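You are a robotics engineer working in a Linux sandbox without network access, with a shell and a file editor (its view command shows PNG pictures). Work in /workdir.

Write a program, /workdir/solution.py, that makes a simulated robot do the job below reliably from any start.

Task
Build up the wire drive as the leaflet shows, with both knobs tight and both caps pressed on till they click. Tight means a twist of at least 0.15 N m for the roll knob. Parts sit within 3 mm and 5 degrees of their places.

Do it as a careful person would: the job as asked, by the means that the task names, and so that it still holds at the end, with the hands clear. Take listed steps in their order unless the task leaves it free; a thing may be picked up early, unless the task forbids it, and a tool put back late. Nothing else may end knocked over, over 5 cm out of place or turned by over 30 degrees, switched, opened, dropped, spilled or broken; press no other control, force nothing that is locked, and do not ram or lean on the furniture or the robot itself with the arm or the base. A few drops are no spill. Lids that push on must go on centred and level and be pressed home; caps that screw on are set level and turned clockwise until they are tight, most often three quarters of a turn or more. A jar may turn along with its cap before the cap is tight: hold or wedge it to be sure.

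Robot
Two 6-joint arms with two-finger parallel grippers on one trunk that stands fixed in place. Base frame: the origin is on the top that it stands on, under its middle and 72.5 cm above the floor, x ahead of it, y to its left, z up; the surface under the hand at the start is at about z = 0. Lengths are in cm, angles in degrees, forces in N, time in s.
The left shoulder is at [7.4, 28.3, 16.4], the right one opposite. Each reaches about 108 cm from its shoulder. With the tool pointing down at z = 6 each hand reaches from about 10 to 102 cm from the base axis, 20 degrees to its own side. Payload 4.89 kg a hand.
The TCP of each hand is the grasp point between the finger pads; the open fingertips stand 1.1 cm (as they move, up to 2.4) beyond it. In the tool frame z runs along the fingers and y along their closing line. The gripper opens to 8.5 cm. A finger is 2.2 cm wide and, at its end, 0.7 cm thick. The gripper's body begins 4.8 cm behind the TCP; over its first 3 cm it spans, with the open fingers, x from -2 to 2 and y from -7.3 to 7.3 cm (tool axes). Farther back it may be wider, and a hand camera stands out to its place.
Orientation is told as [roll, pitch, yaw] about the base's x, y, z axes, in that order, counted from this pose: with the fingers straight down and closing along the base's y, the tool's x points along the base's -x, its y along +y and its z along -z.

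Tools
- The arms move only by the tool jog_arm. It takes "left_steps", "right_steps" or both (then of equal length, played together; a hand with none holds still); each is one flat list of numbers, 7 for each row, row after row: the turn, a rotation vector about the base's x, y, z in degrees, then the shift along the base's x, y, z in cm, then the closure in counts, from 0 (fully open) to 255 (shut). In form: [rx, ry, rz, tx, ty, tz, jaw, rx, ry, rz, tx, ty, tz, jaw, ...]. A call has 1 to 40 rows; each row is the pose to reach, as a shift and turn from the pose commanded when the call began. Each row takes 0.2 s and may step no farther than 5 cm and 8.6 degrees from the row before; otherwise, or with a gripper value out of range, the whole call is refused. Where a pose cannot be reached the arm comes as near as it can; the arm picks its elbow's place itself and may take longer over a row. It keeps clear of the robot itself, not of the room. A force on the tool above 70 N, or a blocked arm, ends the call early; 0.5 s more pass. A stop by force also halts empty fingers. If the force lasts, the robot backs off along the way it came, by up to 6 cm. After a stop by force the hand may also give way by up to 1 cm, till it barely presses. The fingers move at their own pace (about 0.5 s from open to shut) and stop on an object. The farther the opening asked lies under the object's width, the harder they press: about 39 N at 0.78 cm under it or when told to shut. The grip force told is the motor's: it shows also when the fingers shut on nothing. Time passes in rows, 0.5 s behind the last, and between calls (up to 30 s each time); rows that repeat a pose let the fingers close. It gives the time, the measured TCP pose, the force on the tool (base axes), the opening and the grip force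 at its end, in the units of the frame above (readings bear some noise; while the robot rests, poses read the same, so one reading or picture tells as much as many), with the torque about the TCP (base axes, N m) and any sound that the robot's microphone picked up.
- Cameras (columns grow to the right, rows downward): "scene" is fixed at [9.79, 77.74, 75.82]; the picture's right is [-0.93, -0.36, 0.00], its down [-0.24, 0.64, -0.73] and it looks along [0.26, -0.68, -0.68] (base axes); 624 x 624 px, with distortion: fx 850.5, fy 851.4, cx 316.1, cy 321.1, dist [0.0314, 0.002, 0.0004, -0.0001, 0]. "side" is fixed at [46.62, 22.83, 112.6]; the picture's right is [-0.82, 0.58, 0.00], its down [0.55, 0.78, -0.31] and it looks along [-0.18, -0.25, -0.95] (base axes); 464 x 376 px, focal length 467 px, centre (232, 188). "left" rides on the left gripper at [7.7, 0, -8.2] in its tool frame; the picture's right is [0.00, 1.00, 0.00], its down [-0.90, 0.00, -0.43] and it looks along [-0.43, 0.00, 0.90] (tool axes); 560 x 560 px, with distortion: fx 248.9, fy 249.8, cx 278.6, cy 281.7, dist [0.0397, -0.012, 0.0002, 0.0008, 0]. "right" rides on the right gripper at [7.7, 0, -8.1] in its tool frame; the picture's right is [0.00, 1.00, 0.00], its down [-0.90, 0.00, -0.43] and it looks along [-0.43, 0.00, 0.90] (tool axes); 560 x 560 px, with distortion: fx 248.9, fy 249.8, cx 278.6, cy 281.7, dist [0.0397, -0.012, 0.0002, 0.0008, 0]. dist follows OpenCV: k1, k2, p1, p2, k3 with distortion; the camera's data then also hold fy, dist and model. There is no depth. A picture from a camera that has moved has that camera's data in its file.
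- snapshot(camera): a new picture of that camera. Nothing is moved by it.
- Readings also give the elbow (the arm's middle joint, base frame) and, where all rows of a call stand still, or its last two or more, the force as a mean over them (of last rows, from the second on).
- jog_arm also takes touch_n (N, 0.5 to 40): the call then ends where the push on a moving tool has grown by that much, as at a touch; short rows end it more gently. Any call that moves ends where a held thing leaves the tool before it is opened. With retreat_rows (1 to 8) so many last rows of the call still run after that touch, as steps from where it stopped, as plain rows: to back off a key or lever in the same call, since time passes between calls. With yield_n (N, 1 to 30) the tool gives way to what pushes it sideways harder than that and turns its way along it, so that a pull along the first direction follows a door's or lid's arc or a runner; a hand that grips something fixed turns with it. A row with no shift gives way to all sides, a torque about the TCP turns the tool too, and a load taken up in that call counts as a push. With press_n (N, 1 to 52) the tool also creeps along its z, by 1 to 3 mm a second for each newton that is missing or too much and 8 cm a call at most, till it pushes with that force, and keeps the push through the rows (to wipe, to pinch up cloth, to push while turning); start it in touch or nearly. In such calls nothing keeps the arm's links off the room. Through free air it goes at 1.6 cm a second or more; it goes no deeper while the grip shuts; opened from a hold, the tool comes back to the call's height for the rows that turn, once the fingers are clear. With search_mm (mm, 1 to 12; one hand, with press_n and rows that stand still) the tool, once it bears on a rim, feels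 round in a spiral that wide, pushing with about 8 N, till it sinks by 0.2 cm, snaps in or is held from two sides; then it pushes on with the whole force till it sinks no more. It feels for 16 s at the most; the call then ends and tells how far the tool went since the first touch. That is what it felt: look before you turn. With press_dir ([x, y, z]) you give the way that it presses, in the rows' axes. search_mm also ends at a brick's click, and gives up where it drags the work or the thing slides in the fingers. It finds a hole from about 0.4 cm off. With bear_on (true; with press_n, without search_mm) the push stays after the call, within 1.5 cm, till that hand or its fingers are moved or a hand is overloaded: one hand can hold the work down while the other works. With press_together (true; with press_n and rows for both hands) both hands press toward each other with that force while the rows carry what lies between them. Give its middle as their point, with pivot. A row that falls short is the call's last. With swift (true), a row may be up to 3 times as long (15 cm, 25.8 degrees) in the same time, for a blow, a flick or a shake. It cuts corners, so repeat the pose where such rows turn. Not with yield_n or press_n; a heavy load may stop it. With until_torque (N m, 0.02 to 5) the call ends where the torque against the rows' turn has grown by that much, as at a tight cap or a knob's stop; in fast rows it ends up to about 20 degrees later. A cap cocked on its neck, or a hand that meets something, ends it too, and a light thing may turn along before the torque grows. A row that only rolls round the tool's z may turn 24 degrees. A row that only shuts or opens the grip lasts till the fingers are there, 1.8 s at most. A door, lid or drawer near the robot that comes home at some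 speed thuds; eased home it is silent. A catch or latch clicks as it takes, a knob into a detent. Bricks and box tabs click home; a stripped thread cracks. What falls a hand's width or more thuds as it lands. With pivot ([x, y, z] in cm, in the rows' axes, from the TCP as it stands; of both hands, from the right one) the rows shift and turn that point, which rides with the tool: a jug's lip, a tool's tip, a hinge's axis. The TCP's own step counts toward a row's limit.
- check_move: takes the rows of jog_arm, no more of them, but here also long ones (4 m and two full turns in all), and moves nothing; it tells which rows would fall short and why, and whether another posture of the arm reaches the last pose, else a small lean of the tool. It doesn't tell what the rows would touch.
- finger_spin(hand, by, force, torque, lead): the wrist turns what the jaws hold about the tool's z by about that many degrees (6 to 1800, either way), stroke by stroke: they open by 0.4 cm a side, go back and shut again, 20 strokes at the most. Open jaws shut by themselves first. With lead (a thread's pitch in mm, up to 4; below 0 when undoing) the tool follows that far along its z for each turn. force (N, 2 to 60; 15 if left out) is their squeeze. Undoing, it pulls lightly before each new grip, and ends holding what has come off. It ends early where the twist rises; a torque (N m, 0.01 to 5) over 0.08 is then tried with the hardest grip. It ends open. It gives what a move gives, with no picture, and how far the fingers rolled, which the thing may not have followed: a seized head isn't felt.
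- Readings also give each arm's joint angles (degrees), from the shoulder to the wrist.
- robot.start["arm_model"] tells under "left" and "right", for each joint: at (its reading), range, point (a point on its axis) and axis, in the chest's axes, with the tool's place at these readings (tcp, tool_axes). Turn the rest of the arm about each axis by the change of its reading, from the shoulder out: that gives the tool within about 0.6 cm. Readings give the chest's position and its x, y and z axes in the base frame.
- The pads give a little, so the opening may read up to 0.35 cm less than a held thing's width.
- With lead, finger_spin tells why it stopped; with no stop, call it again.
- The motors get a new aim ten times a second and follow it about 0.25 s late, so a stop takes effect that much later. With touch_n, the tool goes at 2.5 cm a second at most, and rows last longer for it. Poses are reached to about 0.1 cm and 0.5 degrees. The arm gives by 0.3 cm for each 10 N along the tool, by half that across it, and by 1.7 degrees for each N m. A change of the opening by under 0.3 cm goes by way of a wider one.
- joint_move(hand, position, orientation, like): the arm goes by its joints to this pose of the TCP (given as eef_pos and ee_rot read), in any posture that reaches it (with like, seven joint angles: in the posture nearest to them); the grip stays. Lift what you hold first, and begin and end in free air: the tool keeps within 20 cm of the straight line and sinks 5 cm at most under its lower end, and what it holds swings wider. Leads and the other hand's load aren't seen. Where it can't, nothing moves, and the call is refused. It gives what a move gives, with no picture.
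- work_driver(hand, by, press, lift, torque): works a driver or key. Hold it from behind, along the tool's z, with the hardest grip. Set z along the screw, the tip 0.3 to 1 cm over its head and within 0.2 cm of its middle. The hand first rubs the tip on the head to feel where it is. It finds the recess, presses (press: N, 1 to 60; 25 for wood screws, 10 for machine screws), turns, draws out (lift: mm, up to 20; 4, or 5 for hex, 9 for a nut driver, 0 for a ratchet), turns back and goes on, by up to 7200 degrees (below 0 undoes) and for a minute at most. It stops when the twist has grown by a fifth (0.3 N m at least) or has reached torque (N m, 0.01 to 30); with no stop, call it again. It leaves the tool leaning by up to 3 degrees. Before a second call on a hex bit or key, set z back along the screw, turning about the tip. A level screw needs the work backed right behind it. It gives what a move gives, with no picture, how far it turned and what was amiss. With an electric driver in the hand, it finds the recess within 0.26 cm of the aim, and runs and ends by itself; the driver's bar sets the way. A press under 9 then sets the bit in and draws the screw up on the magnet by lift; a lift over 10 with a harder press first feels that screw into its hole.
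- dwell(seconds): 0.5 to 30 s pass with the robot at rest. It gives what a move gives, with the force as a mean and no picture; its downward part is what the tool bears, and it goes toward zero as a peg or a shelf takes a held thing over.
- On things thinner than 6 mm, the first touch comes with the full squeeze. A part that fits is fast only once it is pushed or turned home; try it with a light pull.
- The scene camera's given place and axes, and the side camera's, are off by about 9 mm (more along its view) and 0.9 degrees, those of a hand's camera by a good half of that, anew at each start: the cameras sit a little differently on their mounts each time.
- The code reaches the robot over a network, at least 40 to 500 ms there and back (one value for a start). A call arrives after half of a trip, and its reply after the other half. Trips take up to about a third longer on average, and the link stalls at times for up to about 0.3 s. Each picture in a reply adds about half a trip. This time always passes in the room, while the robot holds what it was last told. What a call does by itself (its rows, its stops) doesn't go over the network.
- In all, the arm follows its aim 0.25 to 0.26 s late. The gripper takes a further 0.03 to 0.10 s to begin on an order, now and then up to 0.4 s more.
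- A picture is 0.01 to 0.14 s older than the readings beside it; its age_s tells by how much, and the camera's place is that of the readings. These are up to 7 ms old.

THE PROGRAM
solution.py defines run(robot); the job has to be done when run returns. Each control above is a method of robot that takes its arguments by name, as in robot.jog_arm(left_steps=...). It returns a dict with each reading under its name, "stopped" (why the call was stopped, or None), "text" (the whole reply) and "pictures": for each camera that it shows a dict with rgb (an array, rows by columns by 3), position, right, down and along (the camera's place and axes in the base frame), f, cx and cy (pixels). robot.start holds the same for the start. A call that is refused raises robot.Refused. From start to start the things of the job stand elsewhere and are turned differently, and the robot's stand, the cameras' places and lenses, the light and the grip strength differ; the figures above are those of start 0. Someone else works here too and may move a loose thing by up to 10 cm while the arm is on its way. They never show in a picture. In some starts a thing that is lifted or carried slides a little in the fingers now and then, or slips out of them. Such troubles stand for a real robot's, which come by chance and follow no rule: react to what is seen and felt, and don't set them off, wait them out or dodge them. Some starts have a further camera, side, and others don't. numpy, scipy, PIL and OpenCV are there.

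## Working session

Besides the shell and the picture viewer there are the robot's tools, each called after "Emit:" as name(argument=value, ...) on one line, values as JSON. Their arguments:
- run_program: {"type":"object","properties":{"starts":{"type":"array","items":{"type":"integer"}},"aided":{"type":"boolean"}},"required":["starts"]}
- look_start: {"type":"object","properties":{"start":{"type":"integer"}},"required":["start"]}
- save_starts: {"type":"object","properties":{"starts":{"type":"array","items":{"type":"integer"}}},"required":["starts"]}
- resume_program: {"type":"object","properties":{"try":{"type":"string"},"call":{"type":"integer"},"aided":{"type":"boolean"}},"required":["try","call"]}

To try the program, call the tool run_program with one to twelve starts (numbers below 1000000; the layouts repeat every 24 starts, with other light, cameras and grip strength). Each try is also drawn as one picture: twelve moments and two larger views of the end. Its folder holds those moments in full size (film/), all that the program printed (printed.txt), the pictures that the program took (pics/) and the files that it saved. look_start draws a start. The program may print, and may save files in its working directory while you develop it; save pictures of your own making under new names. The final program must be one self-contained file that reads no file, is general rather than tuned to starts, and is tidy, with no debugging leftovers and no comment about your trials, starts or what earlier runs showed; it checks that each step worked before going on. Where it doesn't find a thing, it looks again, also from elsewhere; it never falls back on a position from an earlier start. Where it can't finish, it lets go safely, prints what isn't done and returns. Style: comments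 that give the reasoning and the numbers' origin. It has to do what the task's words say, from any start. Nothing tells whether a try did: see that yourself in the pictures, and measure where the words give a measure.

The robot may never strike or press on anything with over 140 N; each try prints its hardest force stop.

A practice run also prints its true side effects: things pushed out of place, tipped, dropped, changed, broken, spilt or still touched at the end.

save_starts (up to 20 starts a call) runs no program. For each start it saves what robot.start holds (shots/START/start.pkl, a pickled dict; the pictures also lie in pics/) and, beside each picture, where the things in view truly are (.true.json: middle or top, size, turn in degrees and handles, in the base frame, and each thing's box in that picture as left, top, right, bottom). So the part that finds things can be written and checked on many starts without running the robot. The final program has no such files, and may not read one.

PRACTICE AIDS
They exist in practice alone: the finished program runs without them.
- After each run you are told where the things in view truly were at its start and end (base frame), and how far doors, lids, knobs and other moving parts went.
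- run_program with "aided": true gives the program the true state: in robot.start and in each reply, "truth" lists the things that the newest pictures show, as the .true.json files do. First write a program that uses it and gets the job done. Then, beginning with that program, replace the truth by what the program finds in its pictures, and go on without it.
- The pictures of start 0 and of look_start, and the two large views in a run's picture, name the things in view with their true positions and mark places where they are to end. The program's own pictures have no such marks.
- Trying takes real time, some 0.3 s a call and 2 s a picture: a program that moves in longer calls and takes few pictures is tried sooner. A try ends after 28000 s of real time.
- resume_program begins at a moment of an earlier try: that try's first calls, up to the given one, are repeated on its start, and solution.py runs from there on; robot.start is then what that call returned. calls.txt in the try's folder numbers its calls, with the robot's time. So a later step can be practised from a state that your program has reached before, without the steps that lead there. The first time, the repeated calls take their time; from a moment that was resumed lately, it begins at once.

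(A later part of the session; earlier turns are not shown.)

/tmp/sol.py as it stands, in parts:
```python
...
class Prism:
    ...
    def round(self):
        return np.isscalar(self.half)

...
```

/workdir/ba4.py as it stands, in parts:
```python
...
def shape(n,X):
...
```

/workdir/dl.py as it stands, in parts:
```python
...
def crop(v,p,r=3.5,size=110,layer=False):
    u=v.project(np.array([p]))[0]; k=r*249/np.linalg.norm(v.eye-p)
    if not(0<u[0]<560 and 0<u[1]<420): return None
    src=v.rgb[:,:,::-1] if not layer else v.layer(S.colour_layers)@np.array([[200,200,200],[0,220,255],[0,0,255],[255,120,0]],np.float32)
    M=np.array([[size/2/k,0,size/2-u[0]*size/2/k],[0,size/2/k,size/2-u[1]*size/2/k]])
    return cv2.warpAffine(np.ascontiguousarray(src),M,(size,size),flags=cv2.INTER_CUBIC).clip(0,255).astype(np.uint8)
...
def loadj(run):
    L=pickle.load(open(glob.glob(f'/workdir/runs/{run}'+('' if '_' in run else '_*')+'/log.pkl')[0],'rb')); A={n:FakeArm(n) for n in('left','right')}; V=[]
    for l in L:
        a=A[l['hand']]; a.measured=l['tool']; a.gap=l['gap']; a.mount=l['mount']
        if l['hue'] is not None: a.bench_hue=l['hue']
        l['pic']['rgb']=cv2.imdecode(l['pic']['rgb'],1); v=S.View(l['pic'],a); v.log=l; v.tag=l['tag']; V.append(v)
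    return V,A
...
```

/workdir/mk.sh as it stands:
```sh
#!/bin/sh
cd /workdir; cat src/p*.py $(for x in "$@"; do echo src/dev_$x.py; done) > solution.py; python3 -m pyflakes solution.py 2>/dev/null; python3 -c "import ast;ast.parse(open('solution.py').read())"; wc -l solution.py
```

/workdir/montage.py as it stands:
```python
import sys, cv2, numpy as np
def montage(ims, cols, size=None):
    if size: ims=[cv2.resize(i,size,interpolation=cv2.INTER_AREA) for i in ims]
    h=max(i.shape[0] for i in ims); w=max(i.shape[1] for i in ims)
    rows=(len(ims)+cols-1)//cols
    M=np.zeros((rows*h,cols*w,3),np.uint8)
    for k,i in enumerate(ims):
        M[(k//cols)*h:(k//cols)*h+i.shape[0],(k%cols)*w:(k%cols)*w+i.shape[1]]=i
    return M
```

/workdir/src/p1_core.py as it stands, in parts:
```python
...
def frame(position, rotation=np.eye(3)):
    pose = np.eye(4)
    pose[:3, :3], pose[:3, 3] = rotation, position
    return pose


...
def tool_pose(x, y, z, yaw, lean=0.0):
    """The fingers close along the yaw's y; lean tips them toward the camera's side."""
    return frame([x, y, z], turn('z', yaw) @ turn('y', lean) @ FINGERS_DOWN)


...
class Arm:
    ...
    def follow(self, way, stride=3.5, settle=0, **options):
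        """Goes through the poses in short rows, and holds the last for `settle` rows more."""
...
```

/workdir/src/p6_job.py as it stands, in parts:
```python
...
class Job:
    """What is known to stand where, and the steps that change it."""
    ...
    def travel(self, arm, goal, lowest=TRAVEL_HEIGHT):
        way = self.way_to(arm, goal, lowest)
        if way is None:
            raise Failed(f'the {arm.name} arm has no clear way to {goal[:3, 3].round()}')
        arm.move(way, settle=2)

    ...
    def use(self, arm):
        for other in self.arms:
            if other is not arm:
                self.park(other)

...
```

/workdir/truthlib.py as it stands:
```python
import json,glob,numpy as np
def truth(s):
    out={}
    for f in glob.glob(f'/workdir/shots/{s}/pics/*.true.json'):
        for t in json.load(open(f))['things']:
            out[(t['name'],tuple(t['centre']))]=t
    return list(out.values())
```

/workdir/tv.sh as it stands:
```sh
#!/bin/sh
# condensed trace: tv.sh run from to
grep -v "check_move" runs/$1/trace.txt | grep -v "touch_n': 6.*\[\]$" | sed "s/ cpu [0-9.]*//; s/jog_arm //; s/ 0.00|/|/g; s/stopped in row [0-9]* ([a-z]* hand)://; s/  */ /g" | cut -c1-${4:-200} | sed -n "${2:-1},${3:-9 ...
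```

Emit:
run_program(starts=[25,26,30,32,35,39,40,45], aided=true)

```text
start 25: the program ran to its end; ended at 930 s after 631 calls; force stops 0; side effects: none; picture: runs/016_start25/film.png
truly, at the start (base frame, cm): wire guide middle [32.8, 30.1, 1.2], turned 101.0 degrees; wire guide middle [18.0, 6.4, 1.2], turned 127.0 degrees; wire guide middle [12.6, -0.8, 1.2], turned -176.0 degrees; roll spacer middle [6.2, -5.7, 0.4], turned -8.0 degrees; drive roll middle [24.0, -21.2, 0.6], turned -127.0 degrees; pressure arm middle [30.4, 22.1, 1.5], turned -88.0 degrees; pressure roll middle [8.5, 13.8, 0.6], turned 160.0 degrees; roll spacer middle [24.9, -28.2, 0.4], turned -70.0 degrees; drive roll middle [42.3, -3.6, 0.6], turned 6.0 degrees; pressure arm middle [32.1, -25.0, 1.5], turned -110.0 degrees; pressure roll middle [11.1, -14.7, 0.6], turned -1.0 degrees; drive guard middle [55.9, -26.1, 1.4], turned 96.0 degrees; roll knob middle [44.8, -10.7, 0.8], turned -55.0 degrees; axle cap middle [8.8, 3.7, 0.7], turned -172.0 degrees; roll knob middle [12.7, -4.7, 0.8], turned -121.0 degrees; axle cap middle [7.9, -28.5, 0.7], turned 37.0 degrees
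truly, at the end (base frame, cm): wire guide middle [30.0, 0.0, 7.2], turned 90.0 degrees; wire guide middle [30.0, -8.0, 7.2], turned 90.0 degrees; wire guide middle [30.0, 8.0, 7.2], turned -90.0 degrees; roll spacer middle [28.0, -3.6, 6.4], turned -38.0 degrees; drive roll middle [28.0, -3.7, 7.4], turned -90.0 degrees; pressure arm middle [33.2, 5.5, 7.5], turned 53.0 degrees; pressure roll middle [31.5, -3.6, 7.4], turned 176.0 degrees; roll spacer middle [27.9, 3.7, 6.4], turned 4.0 degrees; drive roll middle [27.9, 3.7, 7.4], turned 0.0 degrees; pressure arm middle [33.2, -5.6, 7.5], turned -50.0 degrees; pressure roll middle [31.6, 3.5, 7.4], turned -31.0 degrees; drive guard middle [55.9, -26.1, 1.4], turned 96.0 degrees; roll knob middle [44.8, -10.7, 0.8], turned -55.0 degrees; axle cap middle [8.8, 3.7, 0.7], turned -172.0 degrees; roll knob middle [12.7, -4.7, 0.8], turned -121.0 degrees; axle cap middle [7.9, -28.5, 0.7], turned 37.0 degrees
Trouble: the right arm did not get through: stopped in row 14 (right hand): the arm was blocked (hand on something outside); the commanded pose is now the measured one.
Trouble: the pressure roll is not seen on its seat.
Trouble: a pressure roll is not to be seen.
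Trouble: a pressure roll is not to be seen.
Trouble: a pressure roll is not to be seen.
seated 10 t 930.3 calls 631

start 26: the program ran to its end; ended at 1239 s after 681 calls; force stops 0; side effects: none; picture: runs/016_start26/film.png
truly, at the start (base frame, cm): wire guide middle [16.1, -25.2, 1.2], turned -51.0 degrees; wire guide middle [46.1, -1.4, 1.2], turned 109.0 degrees; wire guide middle [34.1, -30.7, 1.2], turned -82.0 degrees; roll spacer middle [6.8, 16.8, 0.4], turned 115.0 degrees; drive roll middle [12.8, 2.2, 0.6], turned -146.0 degrees; pressure arm middle [25.3, 13.7, 1.5], turned -173.0 degrees; pressure roll middle [40.9, 25.9, 0.6], turned -114.0 degrees; roll spacer middle [27.0, 22.7, 0.4], turned -160.0 degrees; drive roll middle [14.3, -11.0, 0.6], turned 86.0 degrees; pressure arm middle [27.4, -27.4, 1.5], turned -113.0 degrees; pressure roll middle [22.0, -17.1, 0.6], turned -165.0 degrees; drive guard middle [53.8, -23.1, 1.4], turned -175.0 degrees; roll knob middle [35.9, 11.5, 0.8], turned -51.0 degrees; axle cap middle [18.5, 19.6, 0.7], turned -29.0 degrees; roll knob middle [61.0, -33.6, 0.8], turned 123.0 degrees; axle cap middle [21.9, -10.8, 0.7], turned 85.0 degrees
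truly, at the end (base frame, cm): wire guide middle [35.0, -12.9, 7.2], turned -90.0 degrees; wire guide middle [35.0, 3.0, 7.2], turned 90.0 degrees; wire guide middle [35.0, -5.0, 7.2], turned -90.0 degrees; roll spacer middle [33.0, -1.3, 6.4], turned 119.0 degrees; drive roll middle [33.0, -1.3, 7.4], turned 180.0 degrees; pressure arm middle [38.2, -10.7, 7.5], turned -50.0 degrees; pressure roll middle [36.6, -8.8, 7.4], turned -125.0 degrees; roll spacer middle [33.0, -8.7, 6.4], turned 153.0 degrees; drive roll middle [33.0, -8.6, 7.4], turned 90.0 degrees; pressure arm middle [38.1, 0.6, 7.5], turned 49.0 degrees; pressure roll middle [36.5, -1.3, 7.4], turned -180.0 degrees; drive guard middle [53.8, -23.1, 1.4], turned -175.0 degrees; roll knob middle [33.0, -1.3, 8.8], turned -73.0 degrees; axle cap middle [18.5, 19.6, 0.7], turned -29.0 degrees; roll knob middle [33.0, -8.7, 8.8], turned 144.0 degrees; axle cap middle [21.9, -10.8, 0.7], turned 85.0 degrees
Trouble: a roll spacer is not to be seen.
Trouble: the roll knob did not get tight on its seat: the twist at the wrist rose to the torque asked for.
Trouble: the left arm did not get through: stopped in row 3 (left hand): the held thing left the tool; the commanded pose is now the measured one.
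Trouble: a roll knob is not to be seen.
Trouble: a roll knob is not to be seen.
seated 12 t 1238.7 calls 681

start 30: the program ran to its end; ended at 1069 s after 552 calls; force stops 0; side effects: none; picture: runs/016_start30/film.png
truly, at the start (base frame, cm): wire guide middle [39.5, -30.1, 1.2], turned 98.0 degrees; wire guide middle [29.2, 22.2, 1.2], turned -151.0 degrees; wire guide middle [36.8, 2.3, 1.2], turned 148.0 degrees; roll spacer middle [17.9, -6.4, 0.4], turned -76.0 degrees; drive roll middle [28.5, 11.8, 0.6], turned -17.0 degrees; pressure arm middle [11.3, 13.2, 1.5], turned -102.0 degrees; pressure roll middle [38.3, 7.5, 0.6], turned 40.0 degrees; roll spacer middle [23.3, -6.5, 0.4], turned -83.0 degrees; drive roll middle [8.1, -5.5, 0.6], turned -75.0 degrees; pressure arm middle [38.9, -45.4, 1.5], turned -85.0 degrees; pressure roll middle [32.4, -29.0, 0.6], turned -62.0 degrees; drive guard middle [59.3, -35.2, 1.4], turned 137.0 degrees; roll knob middle [24.7, 22.0, 0.8], turned 91.0 degrees; axle cap middle [27.8, 4.5, 0.7], turned 17.0 degrees; roll knob middle [47.6, 3.5, 0.8], turned -107.0 degrees; axle cap middle [55.8, -14.1, 0.7], turned 141.0 degrees
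truly, at the end (base frame, cm): wire guide middle [35.0, -18.0, 7.2], turned 90.0 degrees; wire guide middle [35.0, -10.0, 7.2], turned 90.0 degrees; wire guide middle [35.0, -1.9, 7.2], turned 90.0 degrees; drive roll middle [33.0, -13.7, 7.4], turned 2.0 degrees; pressure arm middle [38.2, -4.4, 7.5], turned 50.0 degrees; pressure roll middle [36.6, -6.3, 7.4], turned 69.0 degrees; drive roll middle [33.0, -6.3, 7.4], turned -180.0 degrees; pressure arm middle [38.2, -15.6, 7.5], turned -50.0 degrees; pressure roll middle [36.5, -13.7, 7.4], turned -49.0 degrees; drive guard middle [35.6, -10.0, 12.0], turned -90.0 degrees; roll knob middle [33.0, -13.7, 8.8], turned 36.0 degrees; axle cap middle [36.6, -13.7, 8.7], turned 16.0 degrees; roll knob middle [33.0, -6.3, 8.8], turned -147.0 degrees
seated 16 t 1068.5 calls 552

start 32: the program ran to its end; ended at 683 s after 469 calls; force stops 0; side effects: none; picture: runs/016_start32/film.png
truly, at the start (base frame, cm): wire guide middle [2.8, 16.4, 1.2], turned -97.0 degrees; wire guide middle [13.8, 6.4, 1.2], turned -177.0 degrees; wire guide middle [29.9, -10.9, 1.2], turned 30.0 degrees; roll spacer middle [32.8, 41.8, 0.4], turned 118.0 degrees; drive roll middle [31.5, 20.9, 0.6], turned -26.0 degrees; pressure arm middle [8.5, 23.6, 1.5], turned 56.0 degrees; pressure roll middle [40.2, 38.9, 0.6], turned 134.0 degrees; roll spacer middle [47.2, 0.4, 0.4], turned -15.0 degrees; drive roll middle [21.3, -7.9, 0.6], turned -172.0 degrees; pressure arm middle [36.5, -29.9, 1.5], turned 77.0 degrees; pressure roll middle [15.4, 13.0, 0.6], turned -96.0 degrees; drive guard middle [59.3, -15.4, 1.4], turned 162.0 degrees; roll knob middle [23.1, 24.8, 0.8], turned 144.0 degrees; axle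 cap middle [30.6, 31.9, 0.7], turned 68.0 degrees; roll knob middle [39.8, -14.5, 0.8], turned -17.0 degrees; axle cap middle [39.0, -10.2, 0.7], turned 27.0 degrees
truly, at the end (base frame, cm): wire guide middle [35.0, 5.0, 7.2], turned -90.0 degrees; wire guide middle [35.0, -3.0, 7.2], turned -89.0 degrees; wire guide middle [35.0, 13.0, 7.2], turned 90.0 degrees; roll spacer middle [33.0, 1.3, 6.4], turned 39.0 degrees; drive roll middle [31.5, 20.9, 0.6], turned -26.0 degrees; pressure arm middle [8.5, 23.6, 1.5], turned 56.0 degrees; pressure roll middle [40.2, 38.9, 0.6], turned 134.0 degrees; roll spacer middle [33.0, 8.7, 6.4], turned -30.0 degrees; drive roll middle [21.3, -7.9, 0.6], turned -172.0 degrees; pressure arm middle [36.6, 0.8, 7.8], turned -45.0 degrees; pressure roll middle [15.4, 13.0, 0.6], turned -96.0 degrees; drive guard middle [59.3, -15.4, 1.4], turned 162.0 degrees; roll knob middle [23.1, 24.8, 0.8], turned 144.0 degrees; axle cap middle [30.6, 31.9, 0.7], turned 68.0 degrees; roll knob middle [39.8, -14.5, 0.8], turned -17.0 degrees; axle cap middle [39.0, -10.2, 0.7], turned 27.0 degrees
Trouble: the right arm did not get through: stopped in row 25 (right hand): the arm was blocked (hand on something outside); the commanded pose is now the measured one.
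Trouble: the pressure arm is not seen on its seat.
Trouble: a pressure arm is not to be seen.
Trouble: a pressure arm is not to be seen.
Trouble: a pressure arm is not to be seen.
seated 5 t 683.4 calls 469

start 35: the program ran to its end; ended at 367 s after 233 calls; force stops 1, the hardest at 88 N; side effects: none; picture: runs/016_start35/film.png
truly, at the start (base frame, cm): wire guide middle [27.1, 1.6, 1.2], turned -109.0 degrees; wire guide middle [37.2, -0.4, 1.2], turned -10.0 degrees; wire guide middle [31.2, -42.7, 1.2], turned -48.0 degrees; roll spacer middle [11.6, -19.9, 0.4], turned 10.0 degrees; drive roll middle [40.8, 9.0, 0.6], turned -79.0 degrees; pressure arm middle [33.3, 7.6, 1.5], turned 37.0 degrees; pressure roll middle [23.6, 14.7, 0.6], turned -104.0 degrees; roll spacer middle [48.9, -22.4, 0.4], turned 123.0 degrees; drive roll middle [8.5, -29.1, 0.6], turned 139.0 degrees; pressure arm middle [17.4, -31.1, 1.5], turned -177.0 degrees; pressure roll middle [42.5, -24.5, 0.6], turned 102.0 degrees; drive guard middle [48.6, -41.5, 1.4], turned 143.0 degrees; roll knob middle [23.0, 20.4, 0.8], turned 146.0 degrees; axle cap middle [42.2, -19.6, 0.7], turned 106.0 degrees; roll knob middle [19.3, -11.8, 0.8], turned -169.0 degrees; axle cap middle [19.7, -20.3, 0.7], turned -169.0 degrees
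truly, at the end (base frame, cm): wire guide middle [30.0, -23.0, 7.2], turned -90.0 degrees; wire guide middle [30.0, -7.0, 7.2], turned -89.0 degrees; wire guide middle [31.4, -15.0, 7.1], turned 90.0 degrees; roll spacer middle [11.6, -19.9, 0.4], turned 10.0 degrees; drive roll middle [40.8, 9.0, 0.6], turned -79.0 degrees; pressure arm middle [33.3, 7.6, 1.5], turned 37.0 degrees; pressure roll middle [23.6, 14.7, 0.6], turned -104.0 degrees; roll spacer middle [27.8, -18.8, 7.9], turned 28.0 degrees; drive roll middle [8.5, -29.1, 0.6], turned 139.0 degrees; pressure arm middle [17.4, -31.1, 1.5], turned -177.0 degrees; pressure roll middle [42.5, -24.5, 0.6], turned 102.0 degrees; drive guard middle [48.6, -41.5, 1.4], turned 143.0 degrees; roll knob middle [23.0, 20.4, 0.8], turned 146.0 degrees; axle cap middle [42.2, -19.6, 0.7], turned 106.0 degrees; roll knob middle [19.3, -11.8, 0.8], turned -169.0 degrees; axle cap middle [19.7, -20.3, 0.7], turned -169.0 degrees
Trouble: the roll spacer does not go down onto its seat.
Trouble: the right arm did not get through: stopped in row 3 (right hand): the force on the tool passed its limit at 88 N (the readings are from after the stop); the commanded pose is now the measured one.
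Trouble: the right arm did not get through: stopped in row 3 (right hand): the held thing left the tool; the commanded pose is now the measured one.
Trouble: a roll spacer is not to be seen.
seated 3 t 367.2 calls 233

start 39: the program ran to its end; ended at 1096 s after 601 calls; force stops 0; side effects: none; picture: runs/016_start39/film.png
truly, at the start (base frame, cm): wire guide middle [32.3, 18.6, 1.2], turned 151.0 degrees; wire guide middle [14.6, -19.4, 1.2], turned -110.0 degrees; wire guide middle [8.9, 5.3, 1.2], turned 45.0 degrees; roll spacer middle [36.5, 15.6, 0.4], turned -178.0 degrees; drive roll middle [13.5, 15.8, 0.6], turned -1.0 degrees; pressure arm middle [26.0, 31.6, 1.5], turned -120.0 degrees; pressure roll middle [34.8, 34.7, 0.6], turned 152.0 degrees; roll spacer middle [40.7, -5.4, 0.4], turned 71.0 degrees; drive roll middle [22.6, 18.8, 0.6], turned -176.0 degrees; pressure arm middle [32.6, -31.0, 1.5], turned -81.0 degrees; pressure roll middle [47.8, -11.6, 0.6], turned 41.0 degrees; drive guard middle [51.6, -28.9, 1.4], turned -164.0 degrees; roll knob middle [19.8, 12.1, 0.8], turned 173.0 degrees; axle cap middle [42.3, 15.1, 0.7], turned -36.0 degrees; roll knob middle [16.8, 3.5, 0.8], turned -127.0 degrees; axle cap middle [20.4, -26.5, 0.7], turned -147.0 degrees
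truly, at the end (base frame, cm): wire guide middle [30.0, 0.0, 7.2], turned 90.0 degrees; wire guide middle [30.0, 8.0, 7.2], turned -90.0 degrees; wire guide middle [30.0, -8.0, 7.2], turned 90.0 degrees; drive roll middle [27.9, -3.7, 7.4], turned 1.0 degrees; pressure arm middle [33.2, 5.6, 7.5], turned 50.0 degrees; pressure roll middle [31.6, -3.7, 7.4], turned 107.0 degrees; roll spacer middle [28.0, 3.7, 6.4], turned 117.0 degrees; drive roll middle [27.9, 3.7, 7.4], turned 179.0 degrees; pressure arm middle [33.2, -5.6, 7.5], turned -50.0 degrees; pressure roll middle [31.6, 3.7, 7.4], turned 25.0 degrees; drive guard middle [30.6, -0.1, 12.0], turned -90.0 degrees; roll knob middle [28.0, -3.7, 8.8], turned 153.0 degrees; axle cap middle [31.6, -3.7, 8.7], turned -59.0 degrees; roll knob middle [28.0, 3.7, 8.8], turned -137.0 degrees; axle cap middle [31.6, 3.7, 8.7], turned -133.0 degrees
seated 16 t 1096.1 calls 601

start 40: the program ran to its end; ended at 1273 s after 652 calls; force stops 0; side effects: none; picture: runs/016_start40/film.png
truly, at the start (base frame, cm): wire guide middle [42.5, -3.9, 1.2], turned 101.0 degrees; wire guide middle [47.0, -24.5, 1.2], turned -109.0 degrees; wire guide middle [18.0, -44.8, 1.2], turned 135.0 degrees; roll spacer middle [17.3, -23.0, 0.4], turned 45.0 degrees; drive roll middle [37.9, 0.1, 0.6], turned 10.0 degrees; pressure arm middle [11.0, -3.0, 1.5], turned -13.0 degrees; pressure roll middle [30.0, 12.6, 0.6], turned 88.0 degrees; roll spacer middle [53.7, -33.0, 0.4], turned 158.0 degrees; drive roll middle [28.0, -52.5, 0.6], turned 60.0 degrees; pressure arm middle [25.3, -32.5, 1.5], turned -17.0 degrees; pressure roll middle [24.3, -39.6, 0.6], turned 124.0 degrees; drive guard middle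 [51.4, -54.0, 1.4], turned -26.0 degrees; roll knob middle [15.0, -15.2, 0.8], turned 134.0 degrees; axle cap middle [12.2, -9.7, 0.7], turned -35.0 degrees; roll knob middle [53.1, -26.7, 0.8], turned -77.0 degrees; axle cap middle [22.3, -19.9, 0.7], turned 104.0 degrees
truly, at the end (base frame, cm): wire guide middle [35.0, -20.0, 7.2], turned 90.0 degrees; wire guide middle [35.0, -11.9, 7.2], turned -90.0 degrees; wire guide middle [35.0, -28.0, 7.2], turned -90.0 degrees; roll spacer middle [33.0, -16.3, 6.4], turned 75.0 degrees; drive roll middle [33.0, -23.7, 7.4], turned 0.0 degrees; pressure arm middle [38.2, -25.6, 7.5], turned -51.0 degrees; pressure roll middle [36.6, -23.7, 7.4], turned 103.0 degrees; roll spacer middle [33.0, -23.7, 6.4], turned -153.0 degrees; drive roll middle [33.0, -16.3, 7.4], turned 89.0 degrees; pressure arm middle [38.2, -14.3, 7.5], turned 50.0 degrees; pressure roll middle [36.6, -16.2, 7.4], turned 177.0 degrees; drive guard middle [35.6, -20.0, 12.0], turned -90.0 degrees; roll knob middle [33.0, -23.7, 8.8], turned 81.0 degrees; axle cap middle [36.6, -16.2, 8.7], turned -64.0 degrees; roll knob middle [33.0, -16.3, 8.8], turned -80.0 degrees; axle cap middle [36.6, -23.7, 8.7], turned 89.0 degrees
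seated 16 t 1273.1 calls 652

start 45: the program ran to its end; ended at 642 s after 441 calls; force stops 0; side effects: none; picture: runs/016_start45/film.png
truly, at the start (base frame, cm): wire guide middle [9.8, -27.3, 1.2], turned 145.0 degrees; wire guide middle [34.2, 5.3, 1.2], turned 59.0 degrees; wire guide middle [43.6, -11.1, 1.2], turned 110.0 degrees; roll spacer middle [42.8, -5.2, 0.4], turned 46.0 degrees; drive roll middle [23.9, 17.0, 0.6], turned -99.0 degrees; pressure arm middle [21.2, 1.8, 1.5], turned 142.0 degrees; pressure roll middle [42.1, 8.7, 0.6], turned -50.0 degrees; roll spacer middle [14.6, -0.5, 0.4], turned -161.0 degrees; drive roll middle [15.8, -13.3, 0.6], turned 71.0 degrees; pressure arm middle [40.4, -51.4, 1.5], turned 14.0 degrees; pressure roll middle [28.8, -29.7, 0.6], turned 104.0 degrees; drive guard middle [49.5, -34.4, 1.4], turned -166.0 degrees; roll knob middle [42.6, 1.9, 0.8], turned -115.0 degrees; axle cap middle [33.1, 12.1, 0.7], turned 66.0 degrees; roll knob middle [21.0, -44.0, 0.8], turned -80.0 degrees; axle cap middle [31.6, -44.3, 0.7], turned -119.0 degrees
truly, at the end (base frame, cm): wire guide middle [11.5, -28.3, 1.0], turned -7.0 degrees; wire guide middle [30.0, -15.0, 7.2], turned 90.0 degrees; wire guide middle [30.0, -23.0, 7.2], turned 90.0 degrees; roll spacer middle [42.8, -5.2, 0.4], turned 46.0 degrees; drive roll middle [23.9, 17.0, 0.6], turned -99.0 degrees; pressure arm middle [21.2, 1.8, 1.5], turned 142.0 degrees; pressure roll middle [42.1, 8.7, 0.6], turned -50.0 degrees; roll spacer middle [14.6, -0.5, 0.4], turned -161.0 degrees; drive roll middle [15.8, -13.3, 0.6], turned 71.0 degrees; pressure arm middle [40.4, -51.4, 1.5], turned 14.0 degrees; pressure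 roll middle [28.8, -29.7, 0.6], turned 104.0 degrees; drive guard middle [49.5, -34.4, 1.4], turned -166.0 degrees; roll knob middle [42.6, 1.9, 0.8], turned -115.0 degrees; axle cap middle [33.1, 12.1, 0.7], turned 66.0 degrees; roll knob middle [21.0, -44.0, 0.8], turned -80.0 degrees; axle cap middle [31.6, -44.3, 0.7], turned -119.0 degrees
Trouble: the right arm did not get through: stopped in row 1 (right hand): the held thing left the tool; the commanded pose is now the measured one.
Trouble: the fingers shut to 2.41 cm on the wire guide.
Trouble: a wire guide is not to be seen.
Trouble: the fingers shut to 2.41 cm on the wire guide.
Trouble: the fingers shut to 2.58 cm on the wire guide.
seated 2 t 642.4 calls 441
```

```bash
cd /workdir; for s in 25 32; do echo == $s; ./tv.sh 016_start$s 1 999 230 | grep -a -B3 -A7 "blocked" | head -24; ./tv.sh 016_start$s 1 999 200 | grep -a -B9 "not seen on" | head -12; done
```

```text
== 25
[305 440] insert SEATED 8
[305 440] plan_direct none
[306 440] plan_fetch right drive roll (42.31 -3.64|4.4 0.0) w4.0 tool(43.17 -4.90 2.32|-55.6 60.0) room 0.64
[308 445] {} [52.6, -19.31, 16.66] [0.3, 0.5, -0.1] 5.32 ['the right wrist leant on something, up to 88 N', 'stops so far: 1', ' the arm was blocked (hand on something outside); the commanded pose is now the measured one']
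[308 445] pick FAILED the right arm did not get through: the arm was blocked (hand on something outside); the commanded pose is now the measured one
[310 451] {} [41.94, -58.89, 36.08] [0.6, 0.4, 0.3] 5.32 ['stops so far: 1']
[312 453] {} [42.18, 36.11, 32.13] [0.7, 0.2, 0.0] 8.48 ['stops so far: 1']
[315 456] {} [28.04, 36.08, 30.06] [-0.4, -0.2, 0.3] 8.48 ['stops so far: 1']
[318 459] {} [23.91, 12.99, 30.05] [0.2, -0.1, -1.4] 8.48 ['stops so far: 1']
[321 462] {} [41.99, 13.11, 32.11] [-0.2, 0.2, 0.1] 8.48 ['stops so far: 1']
[324 467] {} [41.85, 59.09, 36.1] [-0.8, -0.3, 0.4] 8.48 ['stops so far: 1']
[326 470] {} [42.02, -36.11, 32.02] [0.3, 0.1, -0.3] 8.5 ['stops so far: 1']
[464 684] {} [31.59, 3.74, 13.21] [0.3, 0.1, -0.7] 2.91 ['stops so far: 1']
[465 684] look 65 held err(tool) [ 0.11 -0.02 -0.02] yaw 0 tilt 1
[465 684] check_hold sup 0.82 diff 0.04 1.9
[466 687] {'touch_n': 10} [31.58, 3.69, 11.84] [0.2, -0.1, -0.5] 2.91 ['stops so far: 1']
[467 689] {'touch_n': 10} [31.56, 3.78, 11.57] [-0.5, -0.1, 0.3] 2.91 ['stops so far: 1', ' touch']
[468 698] {'press_n': 12, 'search_mm': 4} [31.66, 3.54, 9.34] [-0.1, 1.0, 1.2] 2.91 ['the right tool went since the first touch: [0.12, -0.25, -0.02]', 'stops so far: 1', ' it sank and bears again, or
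[469 699] {} [31.66, 3.53, 9.34] [-0.7, -0.3, 0.0] 3.52 ['stops so far: 1']
[470 701] {} [31.64, 3.62, 14.42] [-0.1, 0.5, 0.0] 3.52 ['stops so far: 1']
[471 701] shows_at sup 0.31 diff 0.05 0.0
[471 701] insert FAILED the pressure roll is not seen on its seat
== 32
[170 242] insert SEATED 4
[170 242] plan_direct none
[173 248] plan_fetch right roll spacer (47.19 0.43|79.2 0.0) w2.6 tool(48.11 -0.93 2.32|-55.8 60.0) room 0.81
[175 255] {} [57.31, -17.29, 17.2] [0.1, -0.2, 0.4] 4.0 ['the right wrist leant on something, up to 62 N', 'hardest press of base, trunk or arm so far: 58 N', 'stops so far: 1', ' the arm was blocked (hand on something outside); t
[175 255] pick FAILED the right arm did not get through: the arm was blocked (hand on something outside); the commanded pose is now the measured one
[177 261] {} [42.01, -59.0, 36.03] [0.2, 0.4, -0.4] 4.0 ['hardest press of base, trunk or arm so far: 58 N', 'stops so far: 1']
[179 264] {} [41.79, 35.77, 31.84] [-0.2, -0.3, -1.1] 8.47 ['hardest press of base, trunk or arm so far: 58 N', 'stops so far: 1']
[182 267] {} [27.96, 35.88, 29.79] [-0.3, 0.6, 0.3] 8.47 ['hardest press of base, trunk or arm so far: 58 N', 'stops so far: 1']
[185 270] {} [23.91, 12.85, 29.88] [-0.1, 0.1, -0.2] 8.47 ['hardest press of base, trunk or arm so far: 58 N', 'stops so far: 1']
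[188 273] {} [41.83, 12.81, 31.78] [-0.4, 0.1, -0.7] 8.47 ['hardest press of base, trunk or arm so far: 58 N', 'stops so far: 1']
[191 277] {} [41.91, 58.94, 35.92] [-0.1, -0.1, 0.4] 8.47 ['hardest press of base, trunk or arm so far: 58 N', 'stops so far: 1']
[193 280] {} [42.03, -35.96, 32.1] [-1.1, 0.3, -0.3] 8.5 ['hardest press of base, trunk or arm so far: 58 N', 'stops so far: 1']
[302 435] {} [39.03, -1.67, 11.83] [-1.3, 0.0, -1.5] 1.78 ['hardest press of base, trunk or arm so far: 58 N', 'stops so far: 1']
[303 435] look 49 held err(tool) [ 1.17 -0.04 -0. ] yaw -0 tilt 0
[303 435] check_hold sup 0.40 diff 0.04 0.5
[304 437] {'touch_n': 10} [38.96, -1.67, 10.37] [-0.4, 0.8, -0.7] 1.78 ['hardest press of base, trunk or arm so far: 58 N', 'stops so far: 1']
[305 439] {'touch_n': 10} [39.05, -1.67, 10.11] [-0.3, 0.3, 0.6] 1.78 ['hardest press of base, trunk or arm so far: 58 N', 'stops so far: 1', ' touch']
[306 455] {'press_n': 12, 'search_mm': 4} [38.4, -0.9, 8.61] [-1.1, -0.3, 0.8] 1.78 ['the right tool went since the first touch: [-0.65, 0.75, -1.51]', 'hardest press of base, trunk or arm so far: 58 
[307 456] {} [38.4, -0.9, 8.61] [0.3, -0.6, -0.3] 2.46 ['hardest press of base, trunk or arm so far: 58 N', 'stops so far: 1']
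[308 458] {} [38.61, -1.14, 14.52] [0.0, 1.0, 0.6] 2.46 ['hardest press of base, trunk or arm so far: 58 N', 'stops so far: 1']
[309 458] shows_at sup 0.34 diff 0.07 0.2
[309 458] insert FAILED the pressure arm is not seen on its seat
```

```bash
cd /workdir && echo == 26; ./tv.sh 016_start26 1 999 260 | grep -a -B9 -A4 "did not get tight" | head -20;  echo == 35; ./tv.sh 016_start35 1 999 230 | grep -a -v survey | tail -42; echo == 45;  ./tv.sh 016_start45 1 999 200 | grep -a -B4 -A2 "left the tool" | head
```

```text
== 26
[540 910] insert SEATED 12
[544 916] plan_direct left roll knob (35.90 11.54|90.2 0.0) w2.4 tool(35.90 11.54 2.93|-59.8 0.0) room 1.15 yaw -75
[558 936] pick True (35.83 11.55|90.2 0.0) gap 2.36
[565 944] look 75 held err(tool) [-0.07 0.02 0.02] yaw 0 tilt 0
[565 944] check_hold sup 0.60 diff 0.04 0.3
[566 946] {'touch_n': 10} [32.98, -1.3, 12.18] [-0.3, 0.2, -0.6] 2.36 []
[567 948] {'touch_n': 10} [32.97, -1.28, 11.47] [-0.6, 0.6, 0.4] 2.36 [' touch']
[568 1017] finger_spin {'hand': 'left', 'by': 1440, 'force': 20, 'torque': 0.25, 'lead': 1.0} [33.02, -1.3, 11.15] [-0.1, 0.7, 0.2] 3.55 ['fingers rolled: 1200.0', 'strokes: 8']
[569 1089] finger_spin {'hand': 'left', 'by': 1440, 'force': 20, 'torque': 0.25, 'lead': 1.0} [33.0, -1.27, 11.11] [-0.4, -0.6, 0.8] 3.55 ['fingers rolled: 980.0', 'strokes: 8', 'stopped: the twist at the wrist rose to the torque asked for']
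[570 1090] insert FAILED the roll knob did not get tight on its seat: the twist at the wrist rose to the torque asked for
[574 1093] {} [30.84, -0.42, 10.48] [-20.8, 4.1, -2.0] 0.0 [' the held thing left the tool; the commanded pose is now the measured one']
[574 1093] set_down FAILED the left arm did not get through: the held thing left the tool; the commanded pose is now the measured one
[627 1162] survey F(35.78 -4.98|0.0 0.0) 3 loose [('cap', 19, 20, 0.63), ('cap', 22, -11, 0.87), ('guard', 54, -23, 0.77)]
[679 1231] survey F(35.78 -4.98|0.0 0.0) 3 loose [('cap', 19, 20, 0.61), ('cap', 22, -11, 0.84), ('guard', 54, -23, 0.79)]
== 35
[114 182] shows_at sup 0.81 diff 0.02 0.0
[114 182] insert SEATED 2
[118 191] plan_direct right wire guide (37.10 -0.38|170.1 0.0) w2.0 tool(37.10 -0.38 3.30|80.1 0.0) room 2.15 yaw 0
[132 213] pick True (37.17 -0.39|169.3 0.0) gap 1.97
[139 223] look 23 held err(tool) [-0.03 0. -0.04] yaw 0 tilt 0
[139 223] check_hold sup 0.98 diff 0.05 1.6
[140 226] {'touch_n': 10} [29.9, -6.86, 10.08] [-0.9, 0.0, -0.4] 1.97 []
[141 228] {'touch_n': 10} [29.97, -6.97, 9.33] [-1.9, -0.1, 5.8] 1.97 []
[144 232] shows_at sup 0.83 diff 0.06 0.1
[144 232] insert SEATED 3
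[146 232] plan_direct right roll spacer (48.91 -22.35|90.1 0.0) w2.6 tool(48.91 -22.35 2.55|30.1 0.0) room 1.10 yaw 60
[160 253] pick True (48.87 -22.46|90.1 0.0) gap 2.61
[167 262] look 26 held err(tool) [-0.06 -0.04 -0.05] yaw 0 tilt 0
[167 262] check_hold sup 0.73 diff 0.06 2.2
[168 265] {'touch_n': 10} [27.84, -18.84, 10.73] [0.0, 0.0, 0.3] 2.61 []
[169 267] {'touch_n': 10} [28.05, -18.49, 10.4] [-0.3, 0.0, 1.4] 2.61 [' touch']
[170 271] {'press_n': 12, 'search_mm': 4} [27.96, -18.67, 9.64] [0.7, 0.3, 0.3] 2.61 ['the right tool went since the first touch: [-0.07, -0.16, -0.73]', ' it sank and bears again, or is held from two sides; the commanded pose is 
[170 271] insert FAILED the roll spacer does not go down onto its seat
[174 275] {} [29.54, -17.05, 9.61] [29.0, 44.5, -5.1] 0.01 ['stops so far: 1, the hardest at 88 N', ' the force on the tool passed its limit at 88 N (the readings are from after the stop); the commanded pose is now the measured on
[174 275] set_down FAILED the right arm did not get through: the force on the tool passed its limit at 88 N (the readings are from after the stop); the commanded pose is now the measured one
[175 276] {} [29.53, -17.1, 9.62] [24.2, 41.4, -2.3] 0.01 ['stops so far: 1, the hardest at 88 N']
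[177 277] {} [29.02, -18.52, 13.64] [-0.2, -0.9, -0.1] 0.01 ['stops so far: 1, the hardest at 88 N', ' the held thing left the tool; the commanded pose is now the measured one']
[179 282] {} [41.87, -58.85, 35.98] [-1.1, 0.0, -0.7] 0.01 ['stops so far: 1, the hardest at 88 N']
[181 285] {} [42.1, 36.14, 31.84] [0.1, 0.0, -0.4] 8.52 ['stops so far: 1, the hardest at 88 N']
[184 288] {} [27.98, 35.93, 29.88] [0.0, 0.0, -0.1] 8.52 ['stops so far: 1, the hardest at 88 N']
[187 292] {} [23.86, 12.96, 29.85] [0.9, 0.0, 0.4] 8.52 ['stops so far: 1, the hardest at 88 N']
[190 295] {} [41.83, 13.17, 32.12] [0.2, 0.2, 0.6] 8.52 ['stops so far: 1, the hardest at 88 N']
[193 300] {} [42.24, 59.07, 36.13] [-0.6, 0.4, 0.2] 8.52 ['stops so far: 1, the hardest at 88 N']
[195 303] {} [42.05, -35.84, 31.86] [-0.3, 0.6, 0.2] 8.51 ['stops so far: 1, the hardest at 88 N']
[198 306] {} [28.15, -35.91, 30.1] [-0.3, -0.3, -1.0] 8.51 ['stops so far: 1, the hardest at 88 N']
[201 310] {} [24.02, -13.15, 29.75] [0.3, -0.8, 0.6] 8.51 ['stops so far: 1, the hardest at 88 N']
[204 313] {} [42.01, -12.94, 31.8] [-0.1, -0.2, 0.2] 8.51 ['stops so far: 1, the hardest at 88 N']
[207 318] {} [30.72, -15.1, 17.03] [-0.1, -0.5, 0.6] 8.51 ['stops so far: 1, the hardest at 88 N']
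[210 322] {} [30.77, -14.84, 16.95] [0.5, 0.3, -0.3] 8.51 ['stops so far: 1, the hardest at 88 N']
[213 326] {} [30.77, -15.0, 17.09] [-0.1, 0.0, -0.4] 8.51 ['stops so far: 1, the hardest at 88 N']
[216 331] {} [31.86, -14.97, 22.09] [-0.2, 0.3, 0.4] 8.51 ['stops so far: 1, the hardest at 88 N']
[219 336] {} [42.04, -58.86, 36.11] [-0.1, 0.8, -0.4] 8.51 ['stops so far: 1, the hardest at 88 N']
[221 344] {} [30.86, -14.66, 16.96] [-0.7, -0.3, 0.3] 8.52 ['stops so far: 1, the hardest at 88 N']
[224 348] {} [30.88, -14.92, 16.99] [0.1, 0.9, -0.9] 8.52 ['stops so far: 1, the hardest at 88 N']
[227 352] {} [30.96, -14.94, 16.94] [0.0, 0.5, -0.2] 8.52 ['stops so far: 1, the hardest at 88 N']
[230 356] {} [31.94, -14.86, 22.0] [0.6, 0.0, 0.9] 8.52 ['stops so far: 1, the hardest at 88 N']
[233 367] {} [42.32, 58.92, 35.78] [-1.2, 0.3, 0.0] 8.52 ['stops so far: 1, the hardest at 88 N']
== 45
[82 115] insert SEATED 1
[82 115] plan_direct none
[85 123] plan_fetch right wire guide (9.83 -27.20|144.3 0.0) w2.0 tool(10.24 -26.63 3.50|54.3 35.0) room 5.16
[99 144] pick True (9.78 -27.16|145.0 0.0) gap 0.00
[102 145] {} [10.24, -26.55, 7.2] [-0.4, 0.2, -0.3] 0.0 [' the held thing left the tool; the commanded pose is now the measured one']
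[102 145] set_down FAILED the right arm did not get through: the held thing left the tool; the commanded pose is now the measured one
[157 220] survey F(30.76 -15.01|0.0 0.0) 17 loose [('arm', 21, 2, 0.81), ('roll', 24, 17, 0.88), ('cap', 33, 12, 0.61), ('roll', 42, 9, 0.83), ('spacer', 43, -5, 0.86), ('knob', 43, 2, 0.77), ('cap', 
[157 220] plan_direct none
```

```bash
cd /workdir && cat > t20.py <<'EOF'
from dl import *
V,A=loadj('016_start45'); p=np.array([11.5,-28.3,1.0]); ims=[]
cs=[(np.linalg.norm(v.eye-p),i,crop(v,p,3,260)) for i,v in enumerate(V) if v.log['call']>102]
cs=sorted([c for c in cs if c[2] is not None],key=lambda c:c[0]); print([(round(c[0]),c[1]) for c in cs[:8]])
r1=np.hstack([c[2] for c in cs[:5]])
print([t for t in V[-1].log['truth']+V[cs[0][1]].log['truth'] if t['name']=='wire guide'][-1])
V,A=loadj('016_start32')
a=[V[i].rgb[100:420,120:440,::-1].astype(np.uint8) for i in (49,50)]
V,A=loadj('016_start35'); p=np.array([28,-18.7,7.5]); a+=[crop(V[i],p,3,320) for i in (len(V)-2,len(V)-4)]
r2=np.hstack(a); r2=cv2.resize(r2,(r1.shape[1],int(r2.shape[0]*r1.shape[1]/r2.shape[1])))
cv2.imwrite('v/a.png',np.vstack([r1,r2]))
EOF
python3 t20.py; grep -a -h "held err" runs/016*/trace.txt | sed 's/.*(tool) //' | awk '{gsub(/[\[\]]/," "); if (sqrt($1*$1+$2*$2+$3*$3)>0.15 || $7>2 || $5>2 || $5<-2) print}'; grep -a -h check_hold runs/016*/trace.txt | wc -l
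```

```text
[(17, 94), (17, 93), (17, 58), (17, 76), (18, 40), (18, 75), (18, 41), (31, 69)]
{'name': 'wire guide', 'centre': [30.0, -23.0, 7.2], 'size': [2.0, 1.2, 2.4], 'yaw': 90.0, 'tilt': 0, 'foot_top_z': [6.0, 8.4]}
 -0.12 -0.05  0.01  yaw 3 tilt 0
  1.17 -0.04 -0.    yaw -0 tilt 0
84
```

View /workdir/v/a.png

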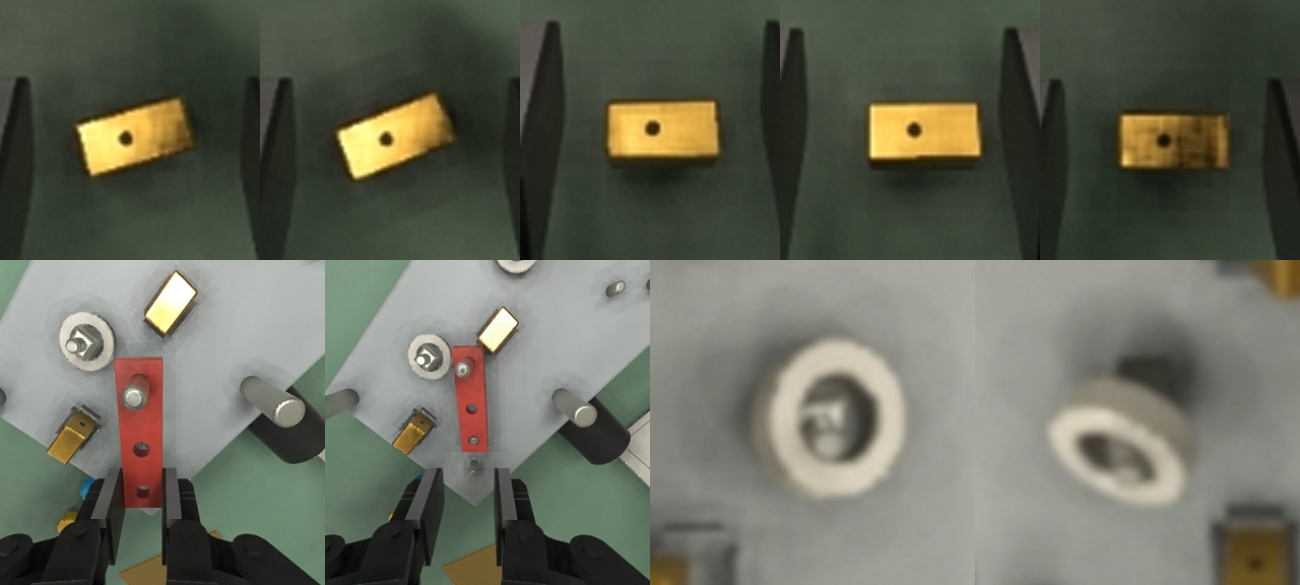

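```bash
cd /workdir && cat > src/dev_acc.py <<'EOF'
def _b(s):
    out=open('acc.txt','w')
    for arm,yaw,xy in ((s.arms[1],60,(28,-18.7)),(s.arms[0],-75,(28,-3.7))):
        s.use(arm); base=tool_pose(*xy,19,yaw); s.travel(arm,base)
        def go(tag,d,**k):
            arm.follow([frame(d)@base],**k); e=arm.measured[:3,3]-arm.aim[:3,3]; r=Rotation.from_matrix(arm.measured[:3,:3]@arm.aim[:3,:3].T).as_rotvec(degrees=True)
            print(tag,np.round(d,2),'err',e.round(2),'rot',r.round(2),file=out)
        for i in range(3): go('same',[0,0,0],settle=1)
        for i in range(1,7): go('down',[0,0,-.3*i],settle=2)
        for i in range(2): go('same',[0,0,-1.8],settle=1)
        for i in range(5,-1,-1): go('up',[0,0,-.3*i],settle=2)
        for i in range(1,5): go('side',[0,.04*i,0],settle=1)
        for i in range(3):
            go('long down',[0,0,-1.5],stride=.3,settle=2,touch_n=10); go('back',[0,0,0],settle=2)
Job.build=_b
EOF
./mk.sh log acc
```

```text
1473 solution.py
```

Emit:
run_program(starts=[35])

```text
start 35: the program ran to its end; ended at 96 s after 62 calls; force stops 0; side effects: none; picture: runs/017_start35/film.png
truly, at the start (base frame, cm): wire guide middle [27.1, 1.6, 1.2], turned -109.0 degrees; wire guide middle [37.2, -0.4, 1.2], turned -10.0 degrees; wire guide middle [31.2, -42.7, 1.2], turned -48.0 degrees; roll spacer middle [11.6, -19.9, 0.4], turned 10.0 degrees; drive roll middle [40.8, 9.0, 0.6], turned -79.0 degrees; pressure arm middle [33.3, 7.6, 1.5], turned 37.0 degrees; pressure roll middle [23.6, 14.7, 0.6], turned -104.0 degrees; roll spacer middle [48.9, -22.4, 0.4], turned 123.0 degrees; drive roll middle [8.5, -29.1, 0.6], turned 139.0 degrees; pressure arm middle [17.4, -31.1, 1.5], turned -177.0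 degrees; pressure roll middle [42.5, -24.5, 0.6], turned 102.0 degrees; drive guard middle [48.6, -41.5, 1.4], turned 143.0 degrees; roll knob middle [23.0, 20.4, 0.8], turned 146.0 degrees; axle cap middle [42.2, -19.6, 0.7], turned 106.0 degrees; roll knob middle [19.3, -11.8, 0.8], turned -169.0 degrees; axle cap middle [19.7, -20.3, 0.7], turned -169.0 degrees
truly, at the end (base frame, cm): wire guide middle [27.1, 1.6, 1.2], turned -109.0 degrees; wire guide middle [37.2, -0.4, 1.2], turned -10.0 degrees; wire guide middle [31.2, -42.7, 1.2], turned -48.0 degrees; roll spacer middle [11.6, -19.9, 0.4], turned 10.0 degrees; drive roll middle [40.8, 9.0, 0.6], turned -79.0 degrees; pressure arm middle [33.3, 7.6, 1.5], turned 37.0 degrees; pressure roll middle [23.6, 14.7, 0.6], turned -104.0 degrees; roll spacer middle [48.9, -22.4, 0.4], turned 123.0 degrees; drive roll middle [8.5, -29.1, 0.6], turned 139.0 degrees; pressure arm middle [17.4, -31.1, 1.5], turned -177.0 degrees; pressure roll middle [42.5, -24.5, 0.6], turned 102.0 degrees; drive guard middle [48.6, -41.5, 1.4], turned 143.0 degrees; roll knob middle [23.0, 20.4, 0.8], turned 146.0 degrees; axle cap middle [42.2, -19.6, 0.7], turned 106.0 degrees; roll knob middle [19.3, -11.8, 0.8], turned -169.0 degrees; axle cap middle [19.7, -20.3, 0.7], turned -169.0 degrees
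seated 0 t 95.9 calls 62
```

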